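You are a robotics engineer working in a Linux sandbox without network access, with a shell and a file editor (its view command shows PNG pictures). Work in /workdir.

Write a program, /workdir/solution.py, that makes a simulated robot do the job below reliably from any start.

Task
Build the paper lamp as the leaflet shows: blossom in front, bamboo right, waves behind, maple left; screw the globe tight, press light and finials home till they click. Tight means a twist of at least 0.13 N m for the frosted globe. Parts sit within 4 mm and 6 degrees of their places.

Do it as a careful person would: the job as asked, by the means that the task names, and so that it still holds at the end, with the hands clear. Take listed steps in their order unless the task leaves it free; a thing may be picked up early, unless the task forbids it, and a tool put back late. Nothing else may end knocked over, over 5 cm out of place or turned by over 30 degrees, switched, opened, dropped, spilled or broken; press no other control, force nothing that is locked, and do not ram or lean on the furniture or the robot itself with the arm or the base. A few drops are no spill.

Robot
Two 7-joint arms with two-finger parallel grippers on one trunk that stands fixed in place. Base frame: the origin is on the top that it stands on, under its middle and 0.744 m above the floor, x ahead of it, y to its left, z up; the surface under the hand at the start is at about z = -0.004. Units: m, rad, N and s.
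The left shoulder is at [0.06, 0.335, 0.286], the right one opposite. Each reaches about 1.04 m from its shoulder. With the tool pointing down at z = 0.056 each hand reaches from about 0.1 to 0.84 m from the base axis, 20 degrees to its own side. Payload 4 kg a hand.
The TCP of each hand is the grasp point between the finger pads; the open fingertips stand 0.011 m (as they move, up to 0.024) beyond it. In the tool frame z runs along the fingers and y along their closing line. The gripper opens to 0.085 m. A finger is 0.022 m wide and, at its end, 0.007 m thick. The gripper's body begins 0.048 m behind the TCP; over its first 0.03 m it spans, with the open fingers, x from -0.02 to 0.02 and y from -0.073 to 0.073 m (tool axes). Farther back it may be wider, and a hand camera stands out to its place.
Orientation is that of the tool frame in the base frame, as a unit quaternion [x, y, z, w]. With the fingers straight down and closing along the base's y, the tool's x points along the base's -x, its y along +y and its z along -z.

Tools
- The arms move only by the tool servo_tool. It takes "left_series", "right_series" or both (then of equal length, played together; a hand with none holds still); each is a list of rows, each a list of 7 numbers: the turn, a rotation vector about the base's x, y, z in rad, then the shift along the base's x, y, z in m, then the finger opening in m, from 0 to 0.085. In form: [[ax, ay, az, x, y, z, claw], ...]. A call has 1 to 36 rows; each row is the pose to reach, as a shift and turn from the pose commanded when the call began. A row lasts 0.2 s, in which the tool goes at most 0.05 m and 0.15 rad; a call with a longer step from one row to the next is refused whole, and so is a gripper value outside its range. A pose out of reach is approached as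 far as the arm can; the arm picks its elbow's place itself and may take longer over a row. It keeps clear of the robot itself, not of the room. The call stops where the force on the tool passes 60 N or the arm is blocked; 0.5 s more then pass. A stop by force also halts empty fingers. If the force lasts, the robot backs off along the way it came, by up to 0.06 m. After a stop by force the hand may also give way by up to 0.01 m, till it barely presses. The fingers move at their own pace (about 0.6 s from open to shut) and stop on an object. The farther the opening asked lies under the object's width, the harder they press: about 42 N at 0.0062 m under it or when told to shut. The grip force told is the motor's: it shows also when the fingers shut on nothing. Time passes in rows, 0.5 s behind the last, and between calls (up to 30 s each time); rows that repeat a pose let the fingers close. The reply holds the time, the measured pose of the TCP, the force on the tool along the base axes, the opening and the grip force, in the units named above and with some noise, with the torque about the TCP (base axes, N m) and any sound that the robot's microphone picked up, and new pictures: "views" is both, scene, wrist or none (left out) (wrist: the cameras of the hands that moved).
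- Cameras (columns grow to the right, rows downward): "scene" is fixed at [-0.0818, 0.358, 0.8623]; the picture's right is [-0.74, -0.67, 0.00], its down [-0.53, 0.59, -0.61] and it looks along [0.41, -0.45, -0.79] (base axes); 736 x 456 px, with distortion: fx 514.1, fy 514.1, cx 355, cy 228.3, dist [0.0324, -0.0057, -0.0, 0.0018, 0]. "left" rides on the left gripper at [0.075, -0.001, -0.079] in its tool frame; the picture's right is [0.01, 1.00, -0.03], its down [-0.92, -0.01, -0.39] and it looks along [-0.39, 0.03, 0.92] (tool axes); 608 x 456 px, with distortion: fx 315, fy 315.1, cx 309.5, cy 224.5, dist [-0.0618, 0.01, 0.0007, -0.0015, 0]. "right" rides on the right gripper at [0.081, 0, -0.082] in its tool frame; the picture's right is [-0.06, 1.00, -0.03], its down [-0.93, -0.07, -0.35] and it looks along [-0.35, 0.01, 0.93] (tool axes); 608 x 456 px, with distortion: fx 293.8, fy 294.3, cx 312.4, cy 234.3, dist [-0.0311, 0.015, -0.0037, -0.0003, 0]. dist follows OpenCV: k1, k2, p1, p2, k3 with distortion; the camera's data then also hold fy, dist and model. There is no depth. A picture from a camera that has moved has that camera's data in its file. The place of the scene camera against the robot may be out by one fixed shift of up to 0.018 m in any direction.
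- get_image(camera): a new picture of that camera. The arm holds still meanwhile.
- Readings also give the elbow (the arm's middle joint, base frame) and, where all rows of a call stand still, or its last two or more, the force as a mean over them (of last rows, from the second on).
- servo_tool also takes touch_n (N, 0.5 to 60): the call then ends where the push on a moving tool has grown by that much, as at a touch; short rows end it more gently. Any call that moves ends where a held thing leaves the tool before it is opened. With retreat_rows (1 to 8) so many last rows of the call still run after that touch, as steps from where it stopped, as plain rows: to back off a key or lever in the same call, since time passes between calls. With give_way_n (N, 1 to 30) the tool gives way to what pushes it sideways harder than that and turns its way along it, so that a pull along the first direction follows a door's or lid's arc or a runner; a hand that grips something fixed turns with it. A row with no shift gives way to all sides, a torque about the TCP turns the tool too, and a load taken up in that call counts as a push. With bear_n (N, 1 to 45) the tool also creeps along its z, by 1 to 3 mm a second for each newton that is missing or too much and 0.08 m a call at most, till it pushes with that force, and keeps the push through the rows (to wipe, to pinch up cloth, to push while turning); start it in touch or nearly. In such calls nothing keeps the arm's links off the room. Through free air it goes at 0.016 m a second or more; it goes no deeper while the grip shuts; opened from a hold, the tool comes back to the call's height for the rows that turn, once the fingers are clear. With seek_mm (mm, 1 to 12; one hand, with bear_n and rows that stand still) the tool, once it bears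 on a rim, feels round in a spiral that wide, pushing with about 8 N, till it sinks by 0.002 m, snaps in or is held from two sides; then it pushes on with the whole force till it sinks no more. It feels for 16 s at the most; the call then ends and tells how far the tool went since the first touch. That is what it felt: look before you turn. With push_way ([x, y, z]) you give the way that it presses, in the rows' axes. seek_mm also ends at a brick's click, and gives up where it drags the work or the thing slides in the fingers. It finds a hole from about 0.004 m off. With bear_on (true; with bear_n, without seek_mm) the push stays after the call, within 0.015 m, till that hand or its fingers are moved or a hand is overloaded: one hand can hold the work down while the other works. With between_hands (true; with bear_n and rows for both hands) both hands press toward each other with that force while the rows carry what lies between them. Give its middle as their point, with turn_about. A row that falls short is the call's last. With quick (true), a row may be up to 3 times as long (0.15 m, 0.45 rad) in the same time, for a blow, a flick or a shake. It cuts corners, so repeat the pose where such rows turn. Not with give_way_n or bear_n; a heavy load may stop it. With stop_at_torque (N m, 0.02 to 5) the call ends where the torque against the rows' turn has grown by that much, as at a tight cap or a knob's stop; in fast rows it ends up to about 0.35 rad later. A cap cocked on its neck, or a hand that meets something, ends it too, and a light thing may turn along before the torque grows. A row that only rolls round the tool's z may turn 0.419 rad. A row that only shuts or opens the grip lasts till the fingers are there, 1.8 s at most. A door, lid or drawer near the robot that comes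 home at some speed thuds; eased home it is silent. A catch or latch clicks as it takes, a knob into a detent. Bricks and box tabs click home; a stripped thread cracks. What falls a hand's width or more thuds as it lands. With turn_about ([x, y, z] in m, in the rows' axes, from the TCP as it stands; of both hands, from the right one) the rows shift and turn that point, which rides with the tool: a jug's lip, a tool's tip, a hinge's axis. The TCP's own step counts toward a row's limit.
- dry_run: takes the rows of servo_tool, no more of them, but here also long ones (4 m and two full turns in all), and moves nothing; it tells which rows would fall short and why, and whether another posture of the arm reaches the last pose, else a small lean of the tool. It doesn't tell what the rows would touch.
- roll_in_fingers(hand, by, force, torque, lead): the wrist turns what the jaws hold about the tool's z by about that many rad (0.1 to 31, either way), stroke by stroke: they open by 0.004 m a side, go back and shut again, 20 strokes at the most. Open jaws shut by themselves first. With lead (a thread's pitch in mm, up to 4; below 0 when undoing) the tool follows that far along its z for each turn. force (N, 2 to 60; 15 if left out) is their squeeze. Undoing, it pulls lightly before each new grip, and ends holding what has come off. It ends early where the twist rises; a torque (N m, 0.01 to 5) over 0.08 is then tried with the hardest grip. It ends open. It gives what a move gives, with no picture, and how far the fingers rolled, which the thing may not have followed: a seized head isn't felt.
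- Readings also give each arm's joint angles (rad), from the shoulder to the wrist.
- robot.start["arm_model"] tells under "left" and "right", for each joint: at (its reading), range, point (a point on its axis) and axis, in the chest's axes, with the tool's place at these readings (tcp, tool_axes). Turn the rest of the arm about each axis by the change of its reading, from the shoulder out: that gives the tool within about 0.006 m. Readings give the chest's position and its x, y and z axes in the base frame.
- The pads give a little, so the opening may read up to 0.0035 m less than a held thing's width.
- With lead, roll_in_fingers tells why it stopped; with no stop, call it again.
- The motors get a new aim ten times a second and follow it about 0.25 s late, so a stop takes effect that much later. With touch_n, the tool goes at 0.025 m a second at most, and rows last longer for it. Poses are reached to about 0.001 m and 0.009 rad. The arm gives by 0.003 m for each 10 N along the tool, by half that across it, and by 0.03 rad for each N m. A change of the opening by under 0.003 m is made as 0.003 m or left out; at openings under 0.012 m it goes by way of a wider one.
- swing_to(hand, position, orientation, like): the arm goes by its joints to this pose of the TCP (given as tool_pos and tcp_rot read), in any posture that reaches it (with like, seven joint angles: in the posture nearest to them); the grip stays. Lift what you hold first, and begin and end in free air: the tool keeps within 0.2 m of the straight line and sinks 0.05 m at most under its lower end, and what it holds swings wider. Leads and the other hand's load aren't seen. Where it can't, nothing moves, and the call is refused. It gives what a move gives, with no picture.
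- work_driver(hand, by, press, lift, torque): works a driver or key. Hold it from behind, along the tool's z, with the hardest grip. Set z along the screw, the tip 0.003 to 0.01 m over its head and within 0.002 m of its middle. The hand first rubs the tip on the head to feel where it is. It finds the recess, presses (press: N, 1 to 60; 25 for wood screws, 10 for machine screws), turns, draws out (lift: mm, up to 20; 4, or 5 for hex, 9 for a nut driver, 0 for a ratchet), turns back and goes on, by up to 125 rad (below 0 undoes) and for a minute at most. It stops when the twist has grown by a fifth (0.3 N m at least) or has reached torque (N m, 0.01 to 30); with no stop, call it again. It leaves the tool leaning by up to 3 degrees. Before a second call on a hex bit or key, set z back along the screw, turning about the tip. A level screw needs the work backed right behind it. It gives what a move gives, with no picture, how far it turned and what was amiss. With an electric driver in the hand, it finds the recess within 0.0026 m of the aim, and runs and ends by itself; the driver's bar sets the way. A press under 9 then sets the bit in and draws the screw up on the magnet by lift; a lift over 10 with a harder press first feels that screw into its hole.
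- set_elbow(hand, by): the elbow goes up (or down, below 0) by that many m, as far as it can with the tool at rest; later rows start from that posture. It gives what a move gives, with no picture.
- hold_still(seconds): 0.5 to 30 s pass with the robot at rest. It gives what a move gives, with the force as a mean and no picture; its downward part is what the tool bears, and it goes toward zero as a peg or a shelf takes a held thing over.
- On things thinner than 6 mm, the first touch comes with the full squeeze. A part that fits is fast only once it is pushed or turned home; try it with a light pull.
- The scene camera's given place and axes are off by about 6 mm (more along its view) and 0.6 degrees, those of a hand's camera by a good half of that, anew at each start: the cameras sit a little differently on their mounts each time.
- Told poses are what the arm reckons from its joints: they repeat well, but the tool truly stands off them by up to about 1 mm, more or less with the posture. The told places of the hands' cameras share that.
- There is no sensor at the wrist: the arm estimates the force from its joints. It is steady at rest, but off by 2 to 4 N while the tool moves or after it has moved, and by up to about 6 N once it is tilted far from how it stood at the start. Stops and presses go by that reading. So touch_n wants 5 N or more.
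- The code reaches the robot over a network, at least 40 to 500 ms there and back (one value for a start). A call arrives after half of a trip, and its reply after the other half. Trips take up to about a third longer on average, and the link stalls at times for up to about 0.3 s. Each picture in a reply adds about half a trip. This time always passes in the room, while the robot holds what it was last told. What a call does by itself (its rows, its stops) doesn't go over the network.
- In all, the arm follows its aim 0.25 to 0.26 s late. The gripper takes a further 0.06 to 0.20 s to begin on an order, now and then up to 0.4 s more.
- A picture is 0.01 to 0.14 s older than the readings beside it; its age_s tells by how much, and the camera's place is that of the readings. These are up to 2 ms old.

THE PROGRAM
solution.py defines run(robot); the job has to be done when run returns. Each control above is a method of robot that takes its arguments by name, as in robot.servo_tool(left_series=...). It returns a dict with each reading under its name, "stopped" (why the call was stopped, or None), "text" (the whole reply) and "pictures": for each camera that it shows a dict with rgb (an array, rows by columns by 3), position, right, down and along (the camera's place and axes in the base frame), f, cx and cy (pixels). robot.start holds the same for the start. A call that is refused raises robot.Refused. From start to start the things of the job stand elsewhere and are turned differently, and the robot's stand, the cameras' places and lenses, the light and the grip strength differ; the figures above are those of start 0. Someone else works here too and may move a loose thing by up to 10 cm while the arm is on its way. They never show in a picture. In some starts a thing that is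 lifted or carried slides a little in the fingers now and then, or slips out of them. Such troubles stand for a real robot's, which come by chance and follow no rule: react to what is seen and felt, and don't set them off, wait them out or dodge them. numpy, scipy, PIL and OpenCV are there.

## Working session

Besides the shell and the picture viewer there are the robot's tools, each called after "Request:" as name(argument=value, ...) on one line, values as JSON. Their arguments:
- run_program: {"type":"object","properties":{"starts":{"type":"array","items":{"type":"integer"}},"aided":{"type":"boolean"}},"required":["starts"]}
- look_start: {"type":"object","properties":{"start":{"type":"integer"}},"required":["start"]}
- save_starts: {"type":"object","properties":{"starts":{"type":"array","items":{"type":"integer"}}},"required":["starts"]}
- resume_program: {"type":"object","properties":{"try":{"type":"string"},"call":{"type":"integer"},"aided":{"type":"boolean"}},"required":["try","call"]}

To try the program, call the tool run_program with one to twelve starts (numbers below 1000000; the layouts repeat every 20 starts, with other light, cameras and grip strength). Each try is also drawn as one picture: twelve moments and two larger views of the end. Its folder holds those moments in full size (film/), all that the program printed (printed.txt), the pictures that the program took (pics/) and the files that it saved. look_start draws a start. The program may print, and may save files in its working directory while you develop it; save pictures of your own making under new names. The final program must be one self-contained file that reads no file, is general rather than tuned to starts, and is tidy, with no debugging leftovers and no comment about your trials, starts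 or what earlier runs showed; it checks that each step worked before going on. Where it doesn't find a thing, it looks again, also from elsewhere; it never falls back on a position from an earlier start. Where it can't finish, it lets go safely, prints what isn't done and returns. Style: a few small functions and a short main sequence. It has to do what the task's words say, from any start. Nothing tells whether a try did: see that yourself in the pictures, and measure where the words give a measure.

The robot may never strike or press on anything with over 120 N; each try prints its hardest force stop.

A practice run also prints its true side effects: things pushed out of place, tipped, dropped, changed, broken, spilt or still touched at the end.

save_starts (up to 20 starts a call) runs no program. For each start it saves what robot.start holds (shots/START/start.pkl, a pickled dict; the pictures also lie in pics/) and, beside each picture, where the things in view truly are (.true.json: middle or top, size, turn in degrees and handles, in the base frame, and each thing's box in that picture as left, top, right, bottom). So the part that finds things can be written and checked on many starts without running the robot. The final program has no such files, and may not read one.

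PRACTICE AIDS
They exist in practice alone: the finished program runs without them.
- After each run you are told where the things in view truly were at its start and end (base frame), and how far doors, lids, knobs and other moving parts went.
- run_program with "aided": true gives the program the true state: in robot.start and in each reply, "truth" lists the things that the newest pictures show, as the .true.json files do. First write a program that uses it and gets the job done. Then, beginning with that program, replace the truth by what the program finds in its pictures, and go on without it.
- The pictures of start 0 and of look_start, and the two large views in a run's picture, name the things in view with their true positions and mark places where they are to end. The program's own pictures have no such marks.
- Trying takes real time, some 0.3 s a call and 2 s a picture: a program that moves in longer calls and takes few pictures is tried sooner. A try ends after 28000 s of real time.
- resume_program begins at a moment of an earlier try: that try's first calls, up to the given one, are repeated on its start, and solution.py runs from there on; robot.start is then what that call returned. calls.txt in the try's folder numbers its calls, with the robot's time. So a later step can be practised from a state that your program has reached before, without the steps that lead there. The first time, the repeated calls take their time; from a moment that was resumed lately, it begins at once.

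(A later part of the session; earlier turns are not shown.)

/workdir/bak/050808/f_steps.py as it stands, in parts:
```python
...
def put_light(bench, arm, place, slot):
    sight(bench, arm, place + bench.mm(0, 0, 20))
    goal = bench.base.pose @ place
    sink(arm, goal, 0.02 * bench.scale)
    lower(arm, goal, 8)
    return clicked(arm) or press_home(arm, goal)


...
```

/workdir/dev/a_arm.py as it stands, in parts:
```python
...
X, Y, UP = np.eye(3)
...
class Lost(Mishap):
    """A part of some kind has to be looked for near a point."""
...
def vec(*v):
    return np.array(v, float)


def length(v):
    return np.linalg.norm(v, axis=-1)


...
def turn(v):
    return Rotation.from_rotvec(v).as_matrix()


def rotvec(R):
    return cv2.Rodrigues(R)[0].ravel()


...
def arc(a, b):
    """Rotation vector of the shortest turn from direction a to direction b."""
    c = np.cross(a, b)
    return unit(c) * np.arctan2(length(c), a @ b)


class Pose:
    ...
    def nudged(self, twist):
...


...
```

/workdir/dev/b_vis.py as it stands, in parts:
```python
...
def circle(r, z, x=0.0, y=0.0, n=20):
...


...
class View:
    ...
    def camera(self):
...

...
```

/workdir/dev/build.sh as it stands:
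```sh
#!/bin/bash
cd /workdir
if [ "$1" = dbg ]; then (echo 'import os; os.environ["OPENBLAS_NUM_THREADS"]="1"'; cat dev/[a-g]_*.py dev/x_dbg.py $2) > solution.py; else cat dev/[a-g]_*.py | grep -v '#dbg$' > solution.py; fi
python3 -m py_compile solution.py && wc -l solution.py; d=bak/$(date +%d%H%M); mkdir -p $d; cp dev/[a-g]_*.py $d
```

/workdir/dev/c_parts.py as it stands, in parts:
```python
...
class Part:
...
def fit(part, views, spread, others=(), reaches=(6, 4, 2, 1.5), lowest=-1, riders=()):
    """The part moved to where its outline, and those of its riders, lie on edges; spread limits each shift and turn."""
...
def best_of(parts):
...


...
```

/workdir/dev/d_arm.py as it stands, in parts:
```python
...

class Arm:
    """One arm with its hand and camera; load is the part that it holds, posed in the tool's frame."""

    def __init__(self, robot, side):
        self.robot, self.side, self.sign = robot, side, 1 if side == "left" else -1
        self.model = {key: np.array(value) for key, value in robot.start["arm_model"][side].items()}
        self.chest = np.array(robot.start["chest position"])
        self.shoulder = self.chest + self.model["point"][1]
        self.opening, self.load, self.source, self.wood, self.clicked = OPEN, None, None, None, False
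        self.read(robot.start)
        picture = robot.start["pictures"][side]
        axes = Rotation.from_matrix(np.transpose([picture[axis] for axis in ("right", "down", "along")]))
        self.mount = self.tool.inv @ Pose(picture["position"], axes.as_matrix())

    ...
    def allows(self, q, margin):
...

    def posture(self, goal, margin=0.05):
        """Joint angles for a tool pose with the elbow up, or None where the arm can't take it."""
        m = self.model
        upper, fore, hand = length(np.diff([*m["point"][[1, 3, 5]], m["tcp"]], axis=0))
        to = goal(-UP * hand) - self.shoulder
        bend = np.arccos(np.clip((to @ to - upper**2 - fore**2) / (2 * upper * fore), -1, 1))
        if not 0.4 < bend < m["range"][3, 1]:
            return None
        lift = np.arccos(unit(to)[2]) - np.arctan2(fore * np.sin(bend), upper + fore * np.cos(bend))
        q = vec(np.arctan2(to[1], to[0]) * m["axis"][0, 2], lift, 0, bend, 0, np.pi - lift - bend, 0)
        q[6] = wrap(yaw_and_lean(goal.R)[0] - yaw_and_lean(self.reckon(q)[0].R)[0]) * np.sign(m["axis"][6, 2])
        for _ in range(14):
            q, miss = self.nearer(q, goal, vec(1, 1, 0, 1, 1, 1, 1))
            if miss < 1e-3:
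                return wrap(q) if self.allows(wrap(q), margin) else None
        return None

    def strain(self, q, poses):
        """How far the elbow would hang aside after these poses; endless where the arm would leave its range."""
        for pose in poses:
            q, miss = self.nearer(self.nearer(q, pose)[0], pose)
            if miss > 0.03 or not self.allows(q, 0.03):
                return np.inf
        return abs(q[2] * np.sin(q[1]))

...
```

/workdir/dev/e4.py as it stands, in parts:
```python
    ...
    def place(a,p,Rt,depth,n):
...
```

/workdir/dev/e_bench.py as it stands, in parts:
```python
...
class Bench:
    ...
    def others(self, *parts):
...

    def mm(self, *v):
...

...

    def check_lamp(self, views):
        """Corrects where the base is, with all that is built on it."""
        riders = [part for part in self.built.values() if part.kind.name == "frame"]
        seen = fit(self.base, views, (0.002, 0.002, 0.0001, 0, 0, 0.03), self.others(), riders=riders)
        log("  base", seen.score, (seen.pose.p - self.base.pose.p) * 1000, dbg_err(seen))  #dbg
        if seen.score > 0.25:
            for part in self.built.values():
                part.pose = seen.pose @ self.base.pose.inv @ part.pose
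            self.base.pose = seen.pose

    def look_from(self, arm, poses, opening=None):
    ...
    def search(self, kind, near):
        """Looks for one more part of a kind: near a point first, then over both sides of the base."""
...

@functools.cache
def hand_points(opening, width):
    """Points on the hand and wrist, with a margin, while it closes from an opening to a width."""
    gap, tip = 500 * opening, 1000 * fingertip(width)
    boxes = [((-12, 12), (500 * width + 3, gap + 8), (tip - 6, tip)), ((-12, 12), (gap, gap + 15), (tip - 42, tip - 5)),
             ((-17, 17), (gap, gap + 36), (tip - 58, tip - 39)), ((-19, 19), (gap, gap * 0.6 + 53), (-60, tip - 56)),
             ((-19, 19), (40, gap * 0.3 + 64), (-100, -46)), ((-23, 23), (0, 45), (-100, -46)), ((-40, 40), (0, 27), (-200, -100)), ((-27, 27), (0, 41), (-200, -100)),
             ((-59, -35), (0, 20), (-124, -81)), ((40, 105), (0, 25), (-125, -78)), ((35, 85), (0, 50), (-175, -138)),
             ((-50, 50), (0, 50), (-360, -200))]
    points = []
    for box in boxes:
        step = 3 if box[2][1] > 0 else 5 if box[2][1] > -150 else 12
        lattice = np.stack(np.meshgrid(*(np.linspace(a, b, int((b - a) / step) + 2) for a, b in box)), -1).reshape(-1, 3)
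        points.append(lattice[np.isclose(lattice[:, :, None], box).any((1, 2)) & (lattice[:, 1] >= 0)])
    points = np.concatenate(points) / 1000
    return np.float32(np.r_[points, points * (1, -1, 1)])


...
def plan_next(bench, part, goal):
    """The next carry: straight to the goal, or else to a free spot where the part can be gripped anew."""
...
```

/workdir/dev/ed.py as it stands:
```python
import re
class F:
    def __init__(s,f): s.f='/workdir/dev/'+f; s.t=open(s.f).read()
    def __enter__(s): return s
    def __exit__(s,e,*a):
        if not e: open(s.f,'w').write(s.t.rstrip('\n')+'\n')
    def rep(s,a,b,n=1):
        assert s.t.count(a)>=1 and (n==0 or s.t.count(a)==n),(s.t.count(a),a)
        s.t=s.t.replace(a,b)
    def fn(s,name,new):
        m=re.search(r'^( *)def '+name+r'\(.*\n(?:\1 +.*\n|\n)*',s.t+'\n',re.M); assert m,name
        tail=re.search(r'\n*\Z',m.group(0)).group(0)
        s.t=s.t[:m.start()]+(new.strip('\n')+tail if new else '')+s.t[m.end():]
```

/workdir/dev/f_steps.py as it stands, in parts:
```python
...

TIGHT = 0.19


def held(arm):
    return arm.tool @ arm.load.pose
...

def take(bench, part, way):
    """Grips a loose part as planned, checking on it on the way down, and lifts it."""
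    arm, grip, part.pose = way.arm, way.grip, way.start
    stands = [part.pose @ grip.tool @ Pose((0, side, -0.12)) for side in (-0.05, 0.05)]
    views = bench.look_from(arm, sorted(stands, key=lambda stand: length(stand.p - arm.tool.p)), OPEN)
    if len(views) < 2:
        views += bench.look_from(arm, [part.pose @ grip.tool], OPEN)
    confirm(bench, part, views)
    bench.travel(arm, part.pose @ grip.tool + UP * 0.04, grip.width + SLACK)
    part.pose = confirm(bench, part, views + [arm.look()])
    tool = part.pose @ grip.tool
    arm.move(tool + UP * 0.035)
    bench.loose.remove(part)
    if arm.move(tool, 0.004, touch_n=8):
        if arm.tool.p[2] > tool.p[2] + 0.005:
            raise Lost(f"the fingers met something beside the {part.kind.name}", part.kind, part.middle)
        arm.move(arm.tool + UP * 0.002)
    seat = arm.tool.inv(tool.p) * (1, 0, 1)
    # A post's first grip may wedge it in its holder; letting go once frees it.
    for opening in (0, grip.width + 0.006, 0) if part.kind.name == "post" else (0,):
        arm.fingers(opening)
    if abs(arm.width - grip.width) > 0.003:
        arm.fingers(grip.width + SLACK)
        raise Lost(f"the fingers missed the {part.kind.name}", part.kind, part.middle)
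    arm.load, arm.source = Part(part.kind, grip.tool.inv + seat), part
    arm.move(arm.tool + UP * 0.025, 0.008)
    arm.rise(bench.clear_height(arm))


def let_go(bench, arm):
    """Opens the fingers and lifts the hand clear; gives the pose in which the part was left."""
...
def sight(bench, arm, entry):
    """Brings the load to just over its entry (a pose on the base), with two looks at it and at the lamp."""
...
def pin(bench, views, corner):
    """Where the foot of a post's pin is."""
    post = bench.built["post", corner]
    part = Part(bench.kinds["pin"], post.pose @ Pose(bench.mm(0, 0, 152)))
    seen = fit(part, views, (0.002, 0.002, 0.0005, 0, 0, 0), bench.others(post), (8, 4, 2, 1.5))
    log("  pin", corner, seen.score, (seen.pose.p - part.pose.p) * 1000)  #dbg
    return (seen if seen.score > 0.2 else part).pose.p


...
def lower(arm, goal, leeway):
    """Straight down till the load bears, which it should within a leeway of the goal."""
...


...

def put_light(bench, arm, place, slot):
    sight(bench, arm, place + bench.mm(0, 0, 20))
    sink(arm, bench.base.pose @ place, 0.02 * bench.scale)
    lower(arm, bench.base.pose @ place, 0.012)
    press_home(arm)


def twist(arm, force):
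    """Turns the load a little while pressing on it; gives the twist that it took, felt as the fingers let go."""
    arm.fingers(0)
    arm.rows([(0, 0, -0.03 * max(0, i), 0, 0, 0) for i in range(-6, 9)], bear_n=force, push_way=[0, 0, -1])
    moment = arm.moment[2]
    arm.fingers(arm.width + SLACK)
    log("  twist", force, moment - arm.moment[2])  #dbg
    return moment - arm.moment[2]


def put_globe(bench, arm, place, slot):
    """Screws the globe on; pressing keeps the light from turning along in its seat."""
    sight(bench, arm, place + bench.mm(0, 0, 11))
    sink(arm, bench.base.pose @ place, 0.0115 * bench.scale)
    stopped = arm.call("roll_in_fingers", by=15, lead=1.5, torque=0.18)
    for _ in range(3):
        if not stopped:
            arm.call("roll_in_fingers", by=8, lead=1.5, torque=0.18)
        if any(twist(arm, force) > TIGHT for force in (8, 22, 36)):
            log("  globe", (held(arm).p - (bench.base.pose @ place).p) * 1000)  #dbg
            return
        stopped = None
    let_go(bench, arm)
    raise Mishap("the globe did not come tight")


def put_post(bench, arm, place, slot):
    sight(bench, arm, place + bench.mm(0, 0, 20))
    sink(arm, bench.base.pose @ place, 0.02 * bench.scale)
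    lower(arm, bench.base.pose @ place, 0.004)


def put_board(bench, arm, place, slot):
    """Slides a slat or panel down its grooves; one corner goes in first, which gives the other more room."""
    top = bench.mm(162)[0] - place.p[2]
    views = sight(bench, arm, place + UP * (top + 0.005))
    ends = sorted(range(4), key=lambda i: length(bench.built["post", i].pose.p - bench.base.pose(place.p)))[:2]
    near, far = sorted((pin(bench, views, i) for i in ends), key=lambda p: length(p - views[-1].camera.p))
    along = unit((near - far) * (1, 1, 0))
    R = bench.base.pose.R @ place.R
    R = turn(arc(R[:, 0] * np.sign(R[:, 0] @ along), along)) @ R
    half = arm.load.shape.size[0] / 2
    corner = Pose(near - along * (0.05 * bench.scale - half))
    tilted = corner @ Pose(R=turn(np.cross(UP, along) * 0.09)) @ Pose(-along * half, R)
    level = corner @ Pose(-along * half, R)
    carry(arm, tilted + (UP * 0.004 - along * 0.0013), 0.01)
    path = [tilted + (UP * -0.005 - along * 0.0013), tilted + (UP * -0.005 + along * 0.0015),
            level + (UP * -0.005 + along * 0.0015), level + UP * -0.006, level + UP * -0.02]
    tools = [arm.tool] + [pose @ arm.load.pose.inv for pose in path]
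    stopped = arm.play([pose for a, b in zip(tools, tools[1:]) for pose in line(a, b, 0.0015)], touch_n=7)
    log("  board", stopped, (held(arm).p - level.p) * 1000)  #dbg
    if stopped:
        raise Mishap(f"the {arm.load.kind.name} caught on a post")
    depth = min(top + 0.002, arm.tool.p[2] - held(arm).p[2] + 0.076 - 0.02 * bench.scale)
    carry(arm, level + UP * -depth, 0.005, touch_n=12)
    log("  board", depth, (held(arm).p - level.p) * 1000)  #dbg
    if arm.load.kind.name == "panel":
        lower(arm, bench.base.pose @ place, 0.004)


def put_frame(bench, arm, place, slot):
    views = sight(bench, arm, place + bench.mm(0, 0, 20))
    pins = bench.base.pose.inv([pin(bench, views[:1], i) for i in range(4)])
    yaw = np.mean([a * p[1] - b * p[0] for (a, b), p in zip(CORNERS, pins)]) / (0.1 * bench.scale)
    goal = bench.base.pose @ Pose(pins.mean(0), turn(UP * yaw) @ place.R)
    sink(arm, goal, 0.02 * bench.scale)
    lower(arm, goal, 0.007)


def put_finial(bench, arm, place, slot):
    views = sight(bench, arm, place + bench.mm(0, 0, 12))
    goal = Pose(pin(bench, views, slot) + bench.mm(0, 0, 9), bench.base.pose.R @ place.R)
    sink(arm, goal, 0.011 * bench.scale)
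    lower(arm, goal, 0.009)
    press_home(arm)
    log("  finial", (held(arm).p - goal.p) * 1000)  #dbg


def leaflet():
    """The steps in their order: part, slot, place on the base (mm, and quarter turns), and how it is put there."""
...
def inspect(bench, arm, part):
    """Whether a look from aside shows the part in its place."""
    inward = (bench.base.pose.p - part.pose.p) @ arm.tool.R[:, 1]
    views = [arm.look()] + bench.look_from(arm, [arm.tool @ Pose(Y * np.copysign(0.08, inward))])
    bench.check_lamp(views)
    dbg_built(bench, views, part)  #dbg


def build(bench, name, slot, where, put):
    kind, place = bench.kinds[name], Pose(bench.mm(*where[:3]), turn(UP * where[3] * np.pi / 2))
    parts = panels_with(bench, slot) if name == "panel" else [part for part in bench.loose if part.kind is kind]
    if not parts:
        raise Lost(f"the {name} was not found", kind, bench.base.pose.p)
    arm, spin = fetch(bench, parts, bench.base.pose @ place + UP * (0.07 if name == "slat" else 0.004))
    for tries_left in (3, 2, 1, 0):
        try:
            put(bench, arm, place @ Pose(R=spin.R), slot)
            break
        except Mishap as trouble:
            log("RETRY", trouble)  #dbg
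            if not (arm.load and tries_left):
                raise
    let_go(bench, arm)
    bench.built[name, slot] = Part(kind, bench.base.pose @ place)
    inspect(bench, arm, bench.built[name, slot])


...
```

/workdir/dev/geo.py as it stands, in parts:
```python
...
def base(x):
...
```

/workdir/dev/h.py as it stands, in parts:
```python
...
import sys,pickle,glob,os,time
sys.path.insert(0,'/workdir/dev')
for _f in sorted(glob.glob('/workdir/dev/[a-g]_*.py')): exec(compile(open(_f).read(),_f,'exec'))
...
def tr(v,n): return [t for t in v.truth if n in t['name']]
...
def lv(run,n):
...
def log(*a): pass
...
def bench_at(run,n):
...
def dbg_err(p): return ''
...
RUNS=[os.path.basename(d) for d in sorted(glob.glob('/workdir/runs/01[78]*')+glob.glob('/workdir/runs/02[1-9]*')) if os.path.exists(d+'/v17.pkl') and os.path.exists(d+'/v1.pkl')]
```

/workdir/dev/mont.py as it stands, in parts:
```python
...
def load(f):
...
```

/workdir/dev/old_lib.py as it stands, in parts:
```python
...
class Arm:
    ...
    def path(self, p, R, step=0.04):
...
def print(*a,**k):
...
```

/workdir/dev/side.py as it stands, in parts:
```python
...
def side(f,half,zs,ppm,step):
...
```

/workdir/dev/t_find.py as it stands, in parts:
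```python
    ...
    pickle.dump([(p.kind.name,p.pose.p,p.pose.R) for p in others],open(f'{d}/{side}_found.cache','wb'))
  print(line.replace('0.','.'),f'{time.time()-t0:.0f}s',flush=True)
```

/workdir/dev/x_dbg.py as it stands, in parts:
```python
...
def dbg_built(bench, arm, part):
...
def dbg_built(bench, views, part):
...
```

```bash
cd /workdir/dev && cat > /tmp/e.py <<'E'
import sys; sys.path.insert(0,'/workdir/dev')
from ed import F
import re
with F('e_bench.py') as f:
    m=re.search(r'@functools.cache\ndef hand_points.*?\n\n\n',f.t,re.S); HP=m[0]; f.t=f.t.replace(HP,'')
    f.rep('''    def check_lamp(self, views):
        """Corrects where the base is, with all that is built on it."""
        riders = [part for part in self.built.values() if part.kind.name == "frame"]
        seen = fit(self.base, views, (0.002, 0.002, 0.0001, 0, 0, 0.03), self.others(), riders=riders)
        log("  base", seen.score, (seen.pose.p - self.base.pose.p) * 1000, dbg_err(seen))  #dbg
        if seen.score > 0.25:
            for part in self.built.values():
                part.pose = seen.pose @ self.base.pose.inv @ part.pose
            self.base.pose = seen.pose
''','''    def fit_lamp(self, views, guess):
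        """The base as the views show it, with all that is built on it, from a guess of its pose."""
        base, *built = (Part(p.kind, guess @ self.base.pose.inv @ p.pose) for p in (self.base, *self.built.values()))
        base.pose, riders = guess, [part for part in built if part.kind.name == "frame"]
        return fit(base, views, (0.002, 0.002, 0.0001, 0, 0, 0.03), [base, *built, *self.loose], riders=riders)

    def check_lamp(self, views):
        """Corrects where the lamp is; where it fits badly, it may have been turned or pushed farther."""
        seen = self.fit_lamp(views, self.base.pose)
        if seen.score < (0.5 if len(self.built) < 6 else 0.25):
            moves = [(0, 0, 0, 0, 0, yaw) for yaw in np.arange(-0.7, 0.8, 0.1)] + [(*way, 0, 0, 0) for way in circle(0.007, 0, n=8)]
            rival = best_of([self.fit_lamp(views, self.base.pose.nudged(vec(*move))) for move in moves])
            log("  rival", seen.score, rival.score, (rival.pose.p - seen.pose.p) * 1000, rotvec(rival.pose.R @ seen.pose.R.T))  #dbg
            if rival.score > 1.4 * seen.score:
                seen = self.fit_lamp(views, rival.pose)
        log("  base", seen.score, (seen.pose.p - self.base.pose.p) * 1000, dbg_err(seen), np.degrees(rotvec(seen.pose.R)[2]))  #dbg
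        if seen.score > 0.25:
            for part in self.built.values():
                part.pose = seen.pose @ self.base.pose.inv @ part.pose
            self.base.pose = seen.pose
''')
with F('d_arm.py') as f:
    HP=HP.replace('''((-23, 23), (0, 45), (-100, -46)), ((-40, 40), (0, 27), (-200, -100)), ((-27, 27)''','''((-23, 23), (0, 45), (-100, -46)),
             ((-40, 40), (0, 27), (-200, -100)), ((-27, 27)''')
    f.rep('class Arm:',HP+'class Arm:')
    f.rep('''        self.shoulder = self.chest + self.model["point"][1]
''','''        self.shoulder = self.chest + self.model["point"][1]
        self.links = length(np.diff([*self.model["point"][[1, 3, 5]], self.model["tcp"]], axis=0))
''')
    f.rep('''    def posture(self, goal, margin=0.05):''','''    def has_room(self, tool):
        """Whether the arm and hand keep off the trunk's pole, the other arm and their own column."""
        links = np.linspace(self.shoulder, tool(-UP * self.links[2]), 12)[:, :2]
        hand = tool(hand_points(0.05, 0.05)[::60])
        low, own, other = hand[:, 2] < 0.17, self.shoulder[:2], self.shoulder[:2] * (1, -1)
        return (min(length(links).min(), length(hand[:, :2]).min()) > 0.085 and length(links - other).min() > 0.16
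                and np.all(length(hand[:, :2] - other) > np.where(low, 0.075, 0.11))
                and np.all(length(hand[:, :2] - own) > np.where(low, 0.07, 0.08)))

    def posture(self, goal, margin=0.05):''')
    f.rep('''        m = self.model
        upper, fore, hand = length(np.diff([*m["point"][[1, 3, 5]], m["tcp"]], axis=0))
''','''        m, (upper, fore, hand) = self.model, self.links
''')
    f.rep('''if not 0.4 < bend < m["range"][3, 1]:''','''if not (0.4 < bend < m["range"][3, 1] and self.has_room(goal)):''')
    f.rep('''if miss > 0.03 or not self.allows(q, 0.03):''','''if miss > 0.03 or not (self.allows(q, 0.03) and self.has_room(pose, 0)):''')
    f.rep('def has_room(self, tool):','def has_room(self, tool, margin):')
    f.rep('self.has_room(goal))','self.has_room(goal, margin / 8))')
    f.rep('''        return (min(length(links).min(), length(hand[:, :2]).min()) > 0.085 and length(links - other).min() > 0.16
                and np.all(length(hand[:, :2] - other) > np.where(low, 0.075, 0.11))
                and np.all(length(hand[:, :2] - own) > np.where(low, 0.07, 0.08)))
''','''        gaps = [length(links) - 0.075, length(links - other) - 0.15, length(hand[:, :2]) - 0.07,
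                length(hand[:, :2] - other) - np.where(low, 0.065, 0.1), length(hand[:, :2] - own) - 0.065]
        return np.concatenate(gaps).min() > margin
''')
with F('f_steps.py') as f:
    f.rep('''TIGHT = 0.19
''','''TIGHT = 0.19
# Each further try at putting a part aims off by so much (mm, in the tool's frame).
AIMS = [(0, 0, 0), (1.3, 0, 0), (0.3, 1.3, 0), (0.3, -1.3, 0), (-1.3, 0, 0)]
''')
    f.rep('''    near, far = sorted((pin(bench, views, i) for i in ends), key=lambda p: length(p - views[-1].camera.p))
''','''    near, far = sorted(ends, key=lambda end: length(end - views[-1].camera.p))
''')
    f.rep('''    ends = sorted(range(4), key=lambda i: length(bench.built["post", i].pose.p - bench.base.pose(place.p)))[:2]
''','''    goal = bench.base.pose @ place
    ends = goal([bench.mm(x, 0, 0) + UP * top for x in (-50, 50)])
''')
    f.rep('''    R = bench.base.pose.R @ place.R
    R = turn(arc(R[:, 0] * np.sign(R[:, 0] @ along), along)) @ R
''','')
    f.rep('Pose(-along * half, R)','Pose(-along * half, goal.R)',2)
    f.rep('''        lower(arm, bench.base.pose @ place, 0.004)


def put_frame''','''        lower(arm, goal, 0.007)


def put_frame''')
    f.rep('''    lower(arm, bench.base.pose @ place, 0.004)''','''    lower(arm, bench.base.pose @ place, 0.006)''')
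    f.rep('''    views = sight(bench, arm, place + bench.mm(0, 0, 12))
    goal = Pose(pin(bench, views, slot) + bench.mm(0, 0, 9), bench.base.pose.R @ place.R)
''','''    sight(bench, arm, place + bench.mm(0, 0, 12))
    goal = bench.base.pose @ place
''')
    f.rep('(seen if seen.score > 0.2 else part)','(seen if seen.score > 0.28 else part)')
    f.rep('range(-6, 9)], bear_n=force','range(-6, 5)], bear_n=force')
    f.rep('torque=0.18','torque=0.08',2)
    f.rep(', place, slot):',', place):',0)
    f.rep('''    for tries_left in (3, 2, 1, 0):
        try:
            put(bench, arm, place @ Pose(R=spin.R), slot)
            break
        except Mishap as trouble:
            log("RETRY", trouble)  #dbg
            if not (arm.load and tries_left):
                raise
    let_go(bench, arm)
    bench.built[name, slot] = Part(kind, bench.base.pose @ place)
    inspect(bench, arm, bench.built[name, slot])
''','''    for aim in AIMS:
        try:
            put(bench, arm, place @ Pose(R=spin.R) @ Pose(aim @ arm.load.pose.R * (0.001, 0.001, 0)))
            break
        except Mishap as trouble:
            log("RETRY", trouble)  #dbg
            if not arm.load or aim is AIMS[-1]:
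                raise trouble
    let_go(bench, arm)
    bench.built[name, slot] = Part(kind, bench.base.pose @ place)
    if not inspect(bench, arm, bench.built[name, slot]):
        raise Lost(f"the {name} does not show in its place", kind, bench.built.pop((name, slot)).middle)
''')
    f.rep('''    dbg_built(bench, views, part)  #dbg
''','''    dbg_built(bench, views, part)  #dbg
    return fit(part, views, (0.001, 0.001, 0.001, 0.002, 0.002, 0.002), bench.others(part), (3, 2)).score > 0.1
''')
    f.rep('''        take(bench, part, way)
''','''        try:
            take(bench, part, way)
        except Mishap as mishap:
            bench.failed_at.append(way.start @ way.grip.tool)
            if isinstance(mishap, Lost) and part.just_seen:
                bench.ghosts.append(part.middle)
            raise
''')
E
python3 /tmp/e.py && ./build.sh dbg
cat > t_plan.py <<'E'
from h import *
cv2.setNumThreads(1)
seen=set(); R=[]
for r in RUNS[::-1]:
    k=int(r[9:])%20
    if k not in seen: seen.add(k); R.append(r)
for run in sorted(R,key=lambda r:int(r[9:])%20)[int(sys.argv[1])::int(sys.argv[2])] if sys.argv[1].isdigit() else [a.replace('/','_start') for a in sys.argv[1:]]:
    n=next(n for n in range(10,20) if any(p.kind.name=='post' for p in lv(run,n).parts)); B,v=bench_at(run,n); b=B.base.pose
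    B.holders=[Part(B.kinds['holder'],p.pose) for p in B.loose if p.kind.name=='post']
    out=run[9:]+('' if B.grain.any() else '(nomap)'); t0=time.time()
    for name,slot,g,_ in leaflet():
        P=[p for p in B.loose if p.kind.name==name]
        if not P: out+=' none'; continue
        p=P[0]; goal=b@Pose(B.mm(*g[:3]),turn(UP*g[3]*np.pi/2))+UP*(0.07 if name=='slat' else 0.004); o=' '+name[:2]+':'
        for i in range(4):
            c,arm,grip,now,then=plan_next(B,p,goal)
            if arm is None: o+=f'XXX{p.middle}'; break
            final=length(then.p-goal.p)<1e-6; o+='E'*int(grip.cost==6)
            o+=f"{arm.side[0]}{np.degrees(np.arccos(min(1,-(now@grip.tool).R[2,2]))):.0f}:{c:.0f}"; p.pose=then
            if final: break
            o+='>'
        if i or c>8: out+=o
        B.loose.remove(p); p.pose=b@Pose(B.mm(*g[:3]),turn(UP*g[3]*np.pi/2)); B.built[name,slot]=p
    print(out,f'{time.time()-t0:.0f}s',flush=True)
E
export OPENBLAS_NUM_THREADS=1; (python3 t_plan.py 0 2 > /tmp/w0 & python3 t_plan.py 1 2 > /tmp/w1; wait); cat /tmp/w0 /tmp/w1 | sort -n
cat > t_tmp.py <<'E'
from h import *
import h
h.log=lambda *a: print(*a)
for run,ns in (('021_start208',(31,32)),('021_start208',(36,)),('021_start209',(32,33)),('021_start216',(140,141)),('021_start216',(158,159)),('021_start215',(137,))):
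    B,v=bench_at(run,ns[0]); t0=time.time(); B.check_lamp([lv(run,n) for n in ns]); print(tr(v,'base')[0]['yaw'],time.time()-t0)
E
python3 t_tmp.py
```

```text
1504 solution.py
0(nomap) sl:r23:45>r0:2 6s
1(nomap) gl:r15:26>r30:14>r0:2 sl:r15:47>r0:2 sl:r52:17>r0:2 fi:r23:12>r0:2 11s
2 li:l0:67>r30:13>r0:2 gl:l38:20>r0:2 sl:r23:10>r0:2 sl:r30:22>r0:2 fi:r15:89>r37:61>r0:2 fi:l0:8 fi:l0:9 fi:r0:9 9s
3 li:l8:31>r52:14>r0:2 gl:l38:19>r0:2 sl:l15:10>r0:2 fi:r0:10 fi:l0:8 fi:l7:10 fi:l7:11 7s
4 gl:l30:19>r0:2 sl:r38:18>r0:2 sl:l15:11>r0:2 fi:l8:10 fi:r7:11 fi:r0:9 fi:r0:10 5s
5 gl:l15:100>l30:13>l0:2 fi:r0:10 fi:r0:10 fi:r0:10 fi:r0:9 6s
7 li:Er15:34>r30:13>r0:2 sl:r30:66>r0:2 sl:r30:23>r0:2 fi:l0:9 fi:r0:9 fi:l0:8 fi:r15:13 7s
10 li:r0:121>r30:18>r0:2 fi:l0:9 fi:l0:8 fi:r0:9 fi:r0:10 5s
206 li:l30:26>l0:2 gl:r0:29>r60:14>l0:2 sl:r23:15>l0:2 sl:r0:13>l0:2 fi:l0:9 fi:l0:9 fi:l8:10 fi:r38:51>l0:2 10s
208 gl:r60:133>r0:2 sl:l30:20>r0:2 sl:r23:12>r0:2 fi:l0:9 none none none 4s
209 gl:r30:22>r0:2 sl:l15:159>r0:2 sl:r38:31>r0:2 sl:r23:44>r0:2 sl:r38:24>r0:2 fi:l0:9 fi:l0:9 fi:l0:8 fi:l8:10 5s
211 li:r45:19>l0:2 gl:l0:28>r30:13>l0:3 sl:r15:11>r7:3 sl:r15:50>r0:2 fi:r0:11 fi:r0:9 fi:l0:9 fi:l15:12 9s
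212 sl:r22:47>r0:2 fi:r0:10 fi:r0:10 fi:l0:8 fi:r15:12 5s
213 li:l30:22>l0:2 gl:r45:21>l0:2 sl:r15:65>l0:2 fi:l0:8 fi:l7:10 fi:l0:8 fi:l30:20>l0:2 8s
214 gl:l45:20>l0:2 sl:r30:22>r7:3 sl:r15:43>r0:2 fi:l7:9 fi:r8:10 fi:l30:20>r0:2 fi:l0:10 8s
215 li:l38:20>r0:2 gl:l0:40>r60:21>r0:2 sl:r22:44>r0:5 fi:r0:10 fi:r0:10 fi:l0:9 fi:l0:9 6s
216 li:Er0:32>r30:14>r0:2 fi:l0:8 fi:l0:9 fi:l0:9 fi:r0:10 6s
217 li:l30:20>r0:2 gl:El15:34>r30:14>r0:2 sl:r15:67>r0:2 sl:r30:22>r0:2 fi:r0:10 fi:l0:9 fi:l0:10 fi:l7:12 9s
218 li:l30:19>r0:2 gl:r30:20>r0:2 sl:r15:69>r0:2 fi:l0:9 fi:l0:9 fi:l0:9 fi:r0:9 6s
219 li:l37:49>l0:2 gl:r60:61>r0:2 sl:r15:9>l0:2 sl:r15:46>l0:2 fi:r15:13 fi:r0:10 fi:r0:10 fi:l0:8 7s
  rival 0.28945232959643447 0.6933083100854731 [-0.41 -0.27 -0.06] [ 0.    0.   -0.19]
  base 0.6926229045314019 [-0.29 -0.01 -0.12]  9.29665148835638
-171.0 0.6140196323394775
  rival 0.35110230388243124 0.7330148629727369 [-0.02 -0.54 -0.01] [ 0.   0.  -0.2]
  base 0.733298889612897 [-0.6  -0.01 -0.01]  9.348604752724654
-171.0 0.33589839935302734
  rival 0.2787900275899473 0.7064176739293164 [-0.42 -0.31  0.02] [ 0.    0.   -0.26]
  base 0.7069998466366606 [-1.   -0.33  0.04]  -17.020885399982735
-107.0 0.60257887840271
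  rival 0.2020668528498685 0.2020668528498685 [0. 0. 0.] [0. 0. 0.]
  base 0.2020668528498685 [ 0.27 -1.18  0.  ]  6.4567429565670285
-84.0 1.9865856170654297
  rival 0.1723654094454986 0.1723654094454986 [0. 0. 0.] [0. 0. 0.]
  base 0.1723654094454986 [0.71 0.69 0.02]  6.527701691099764
-84.0 2.224911689758301
  rival 0.22050370983789774 0.22050370983789774 [0. 0. 0.] [0. 0. 0.]
  base 0.22050370983789774 [ 0.13 -0.19  0.  ]  -12.682998089183952
77.0 1.0807242393493652
```

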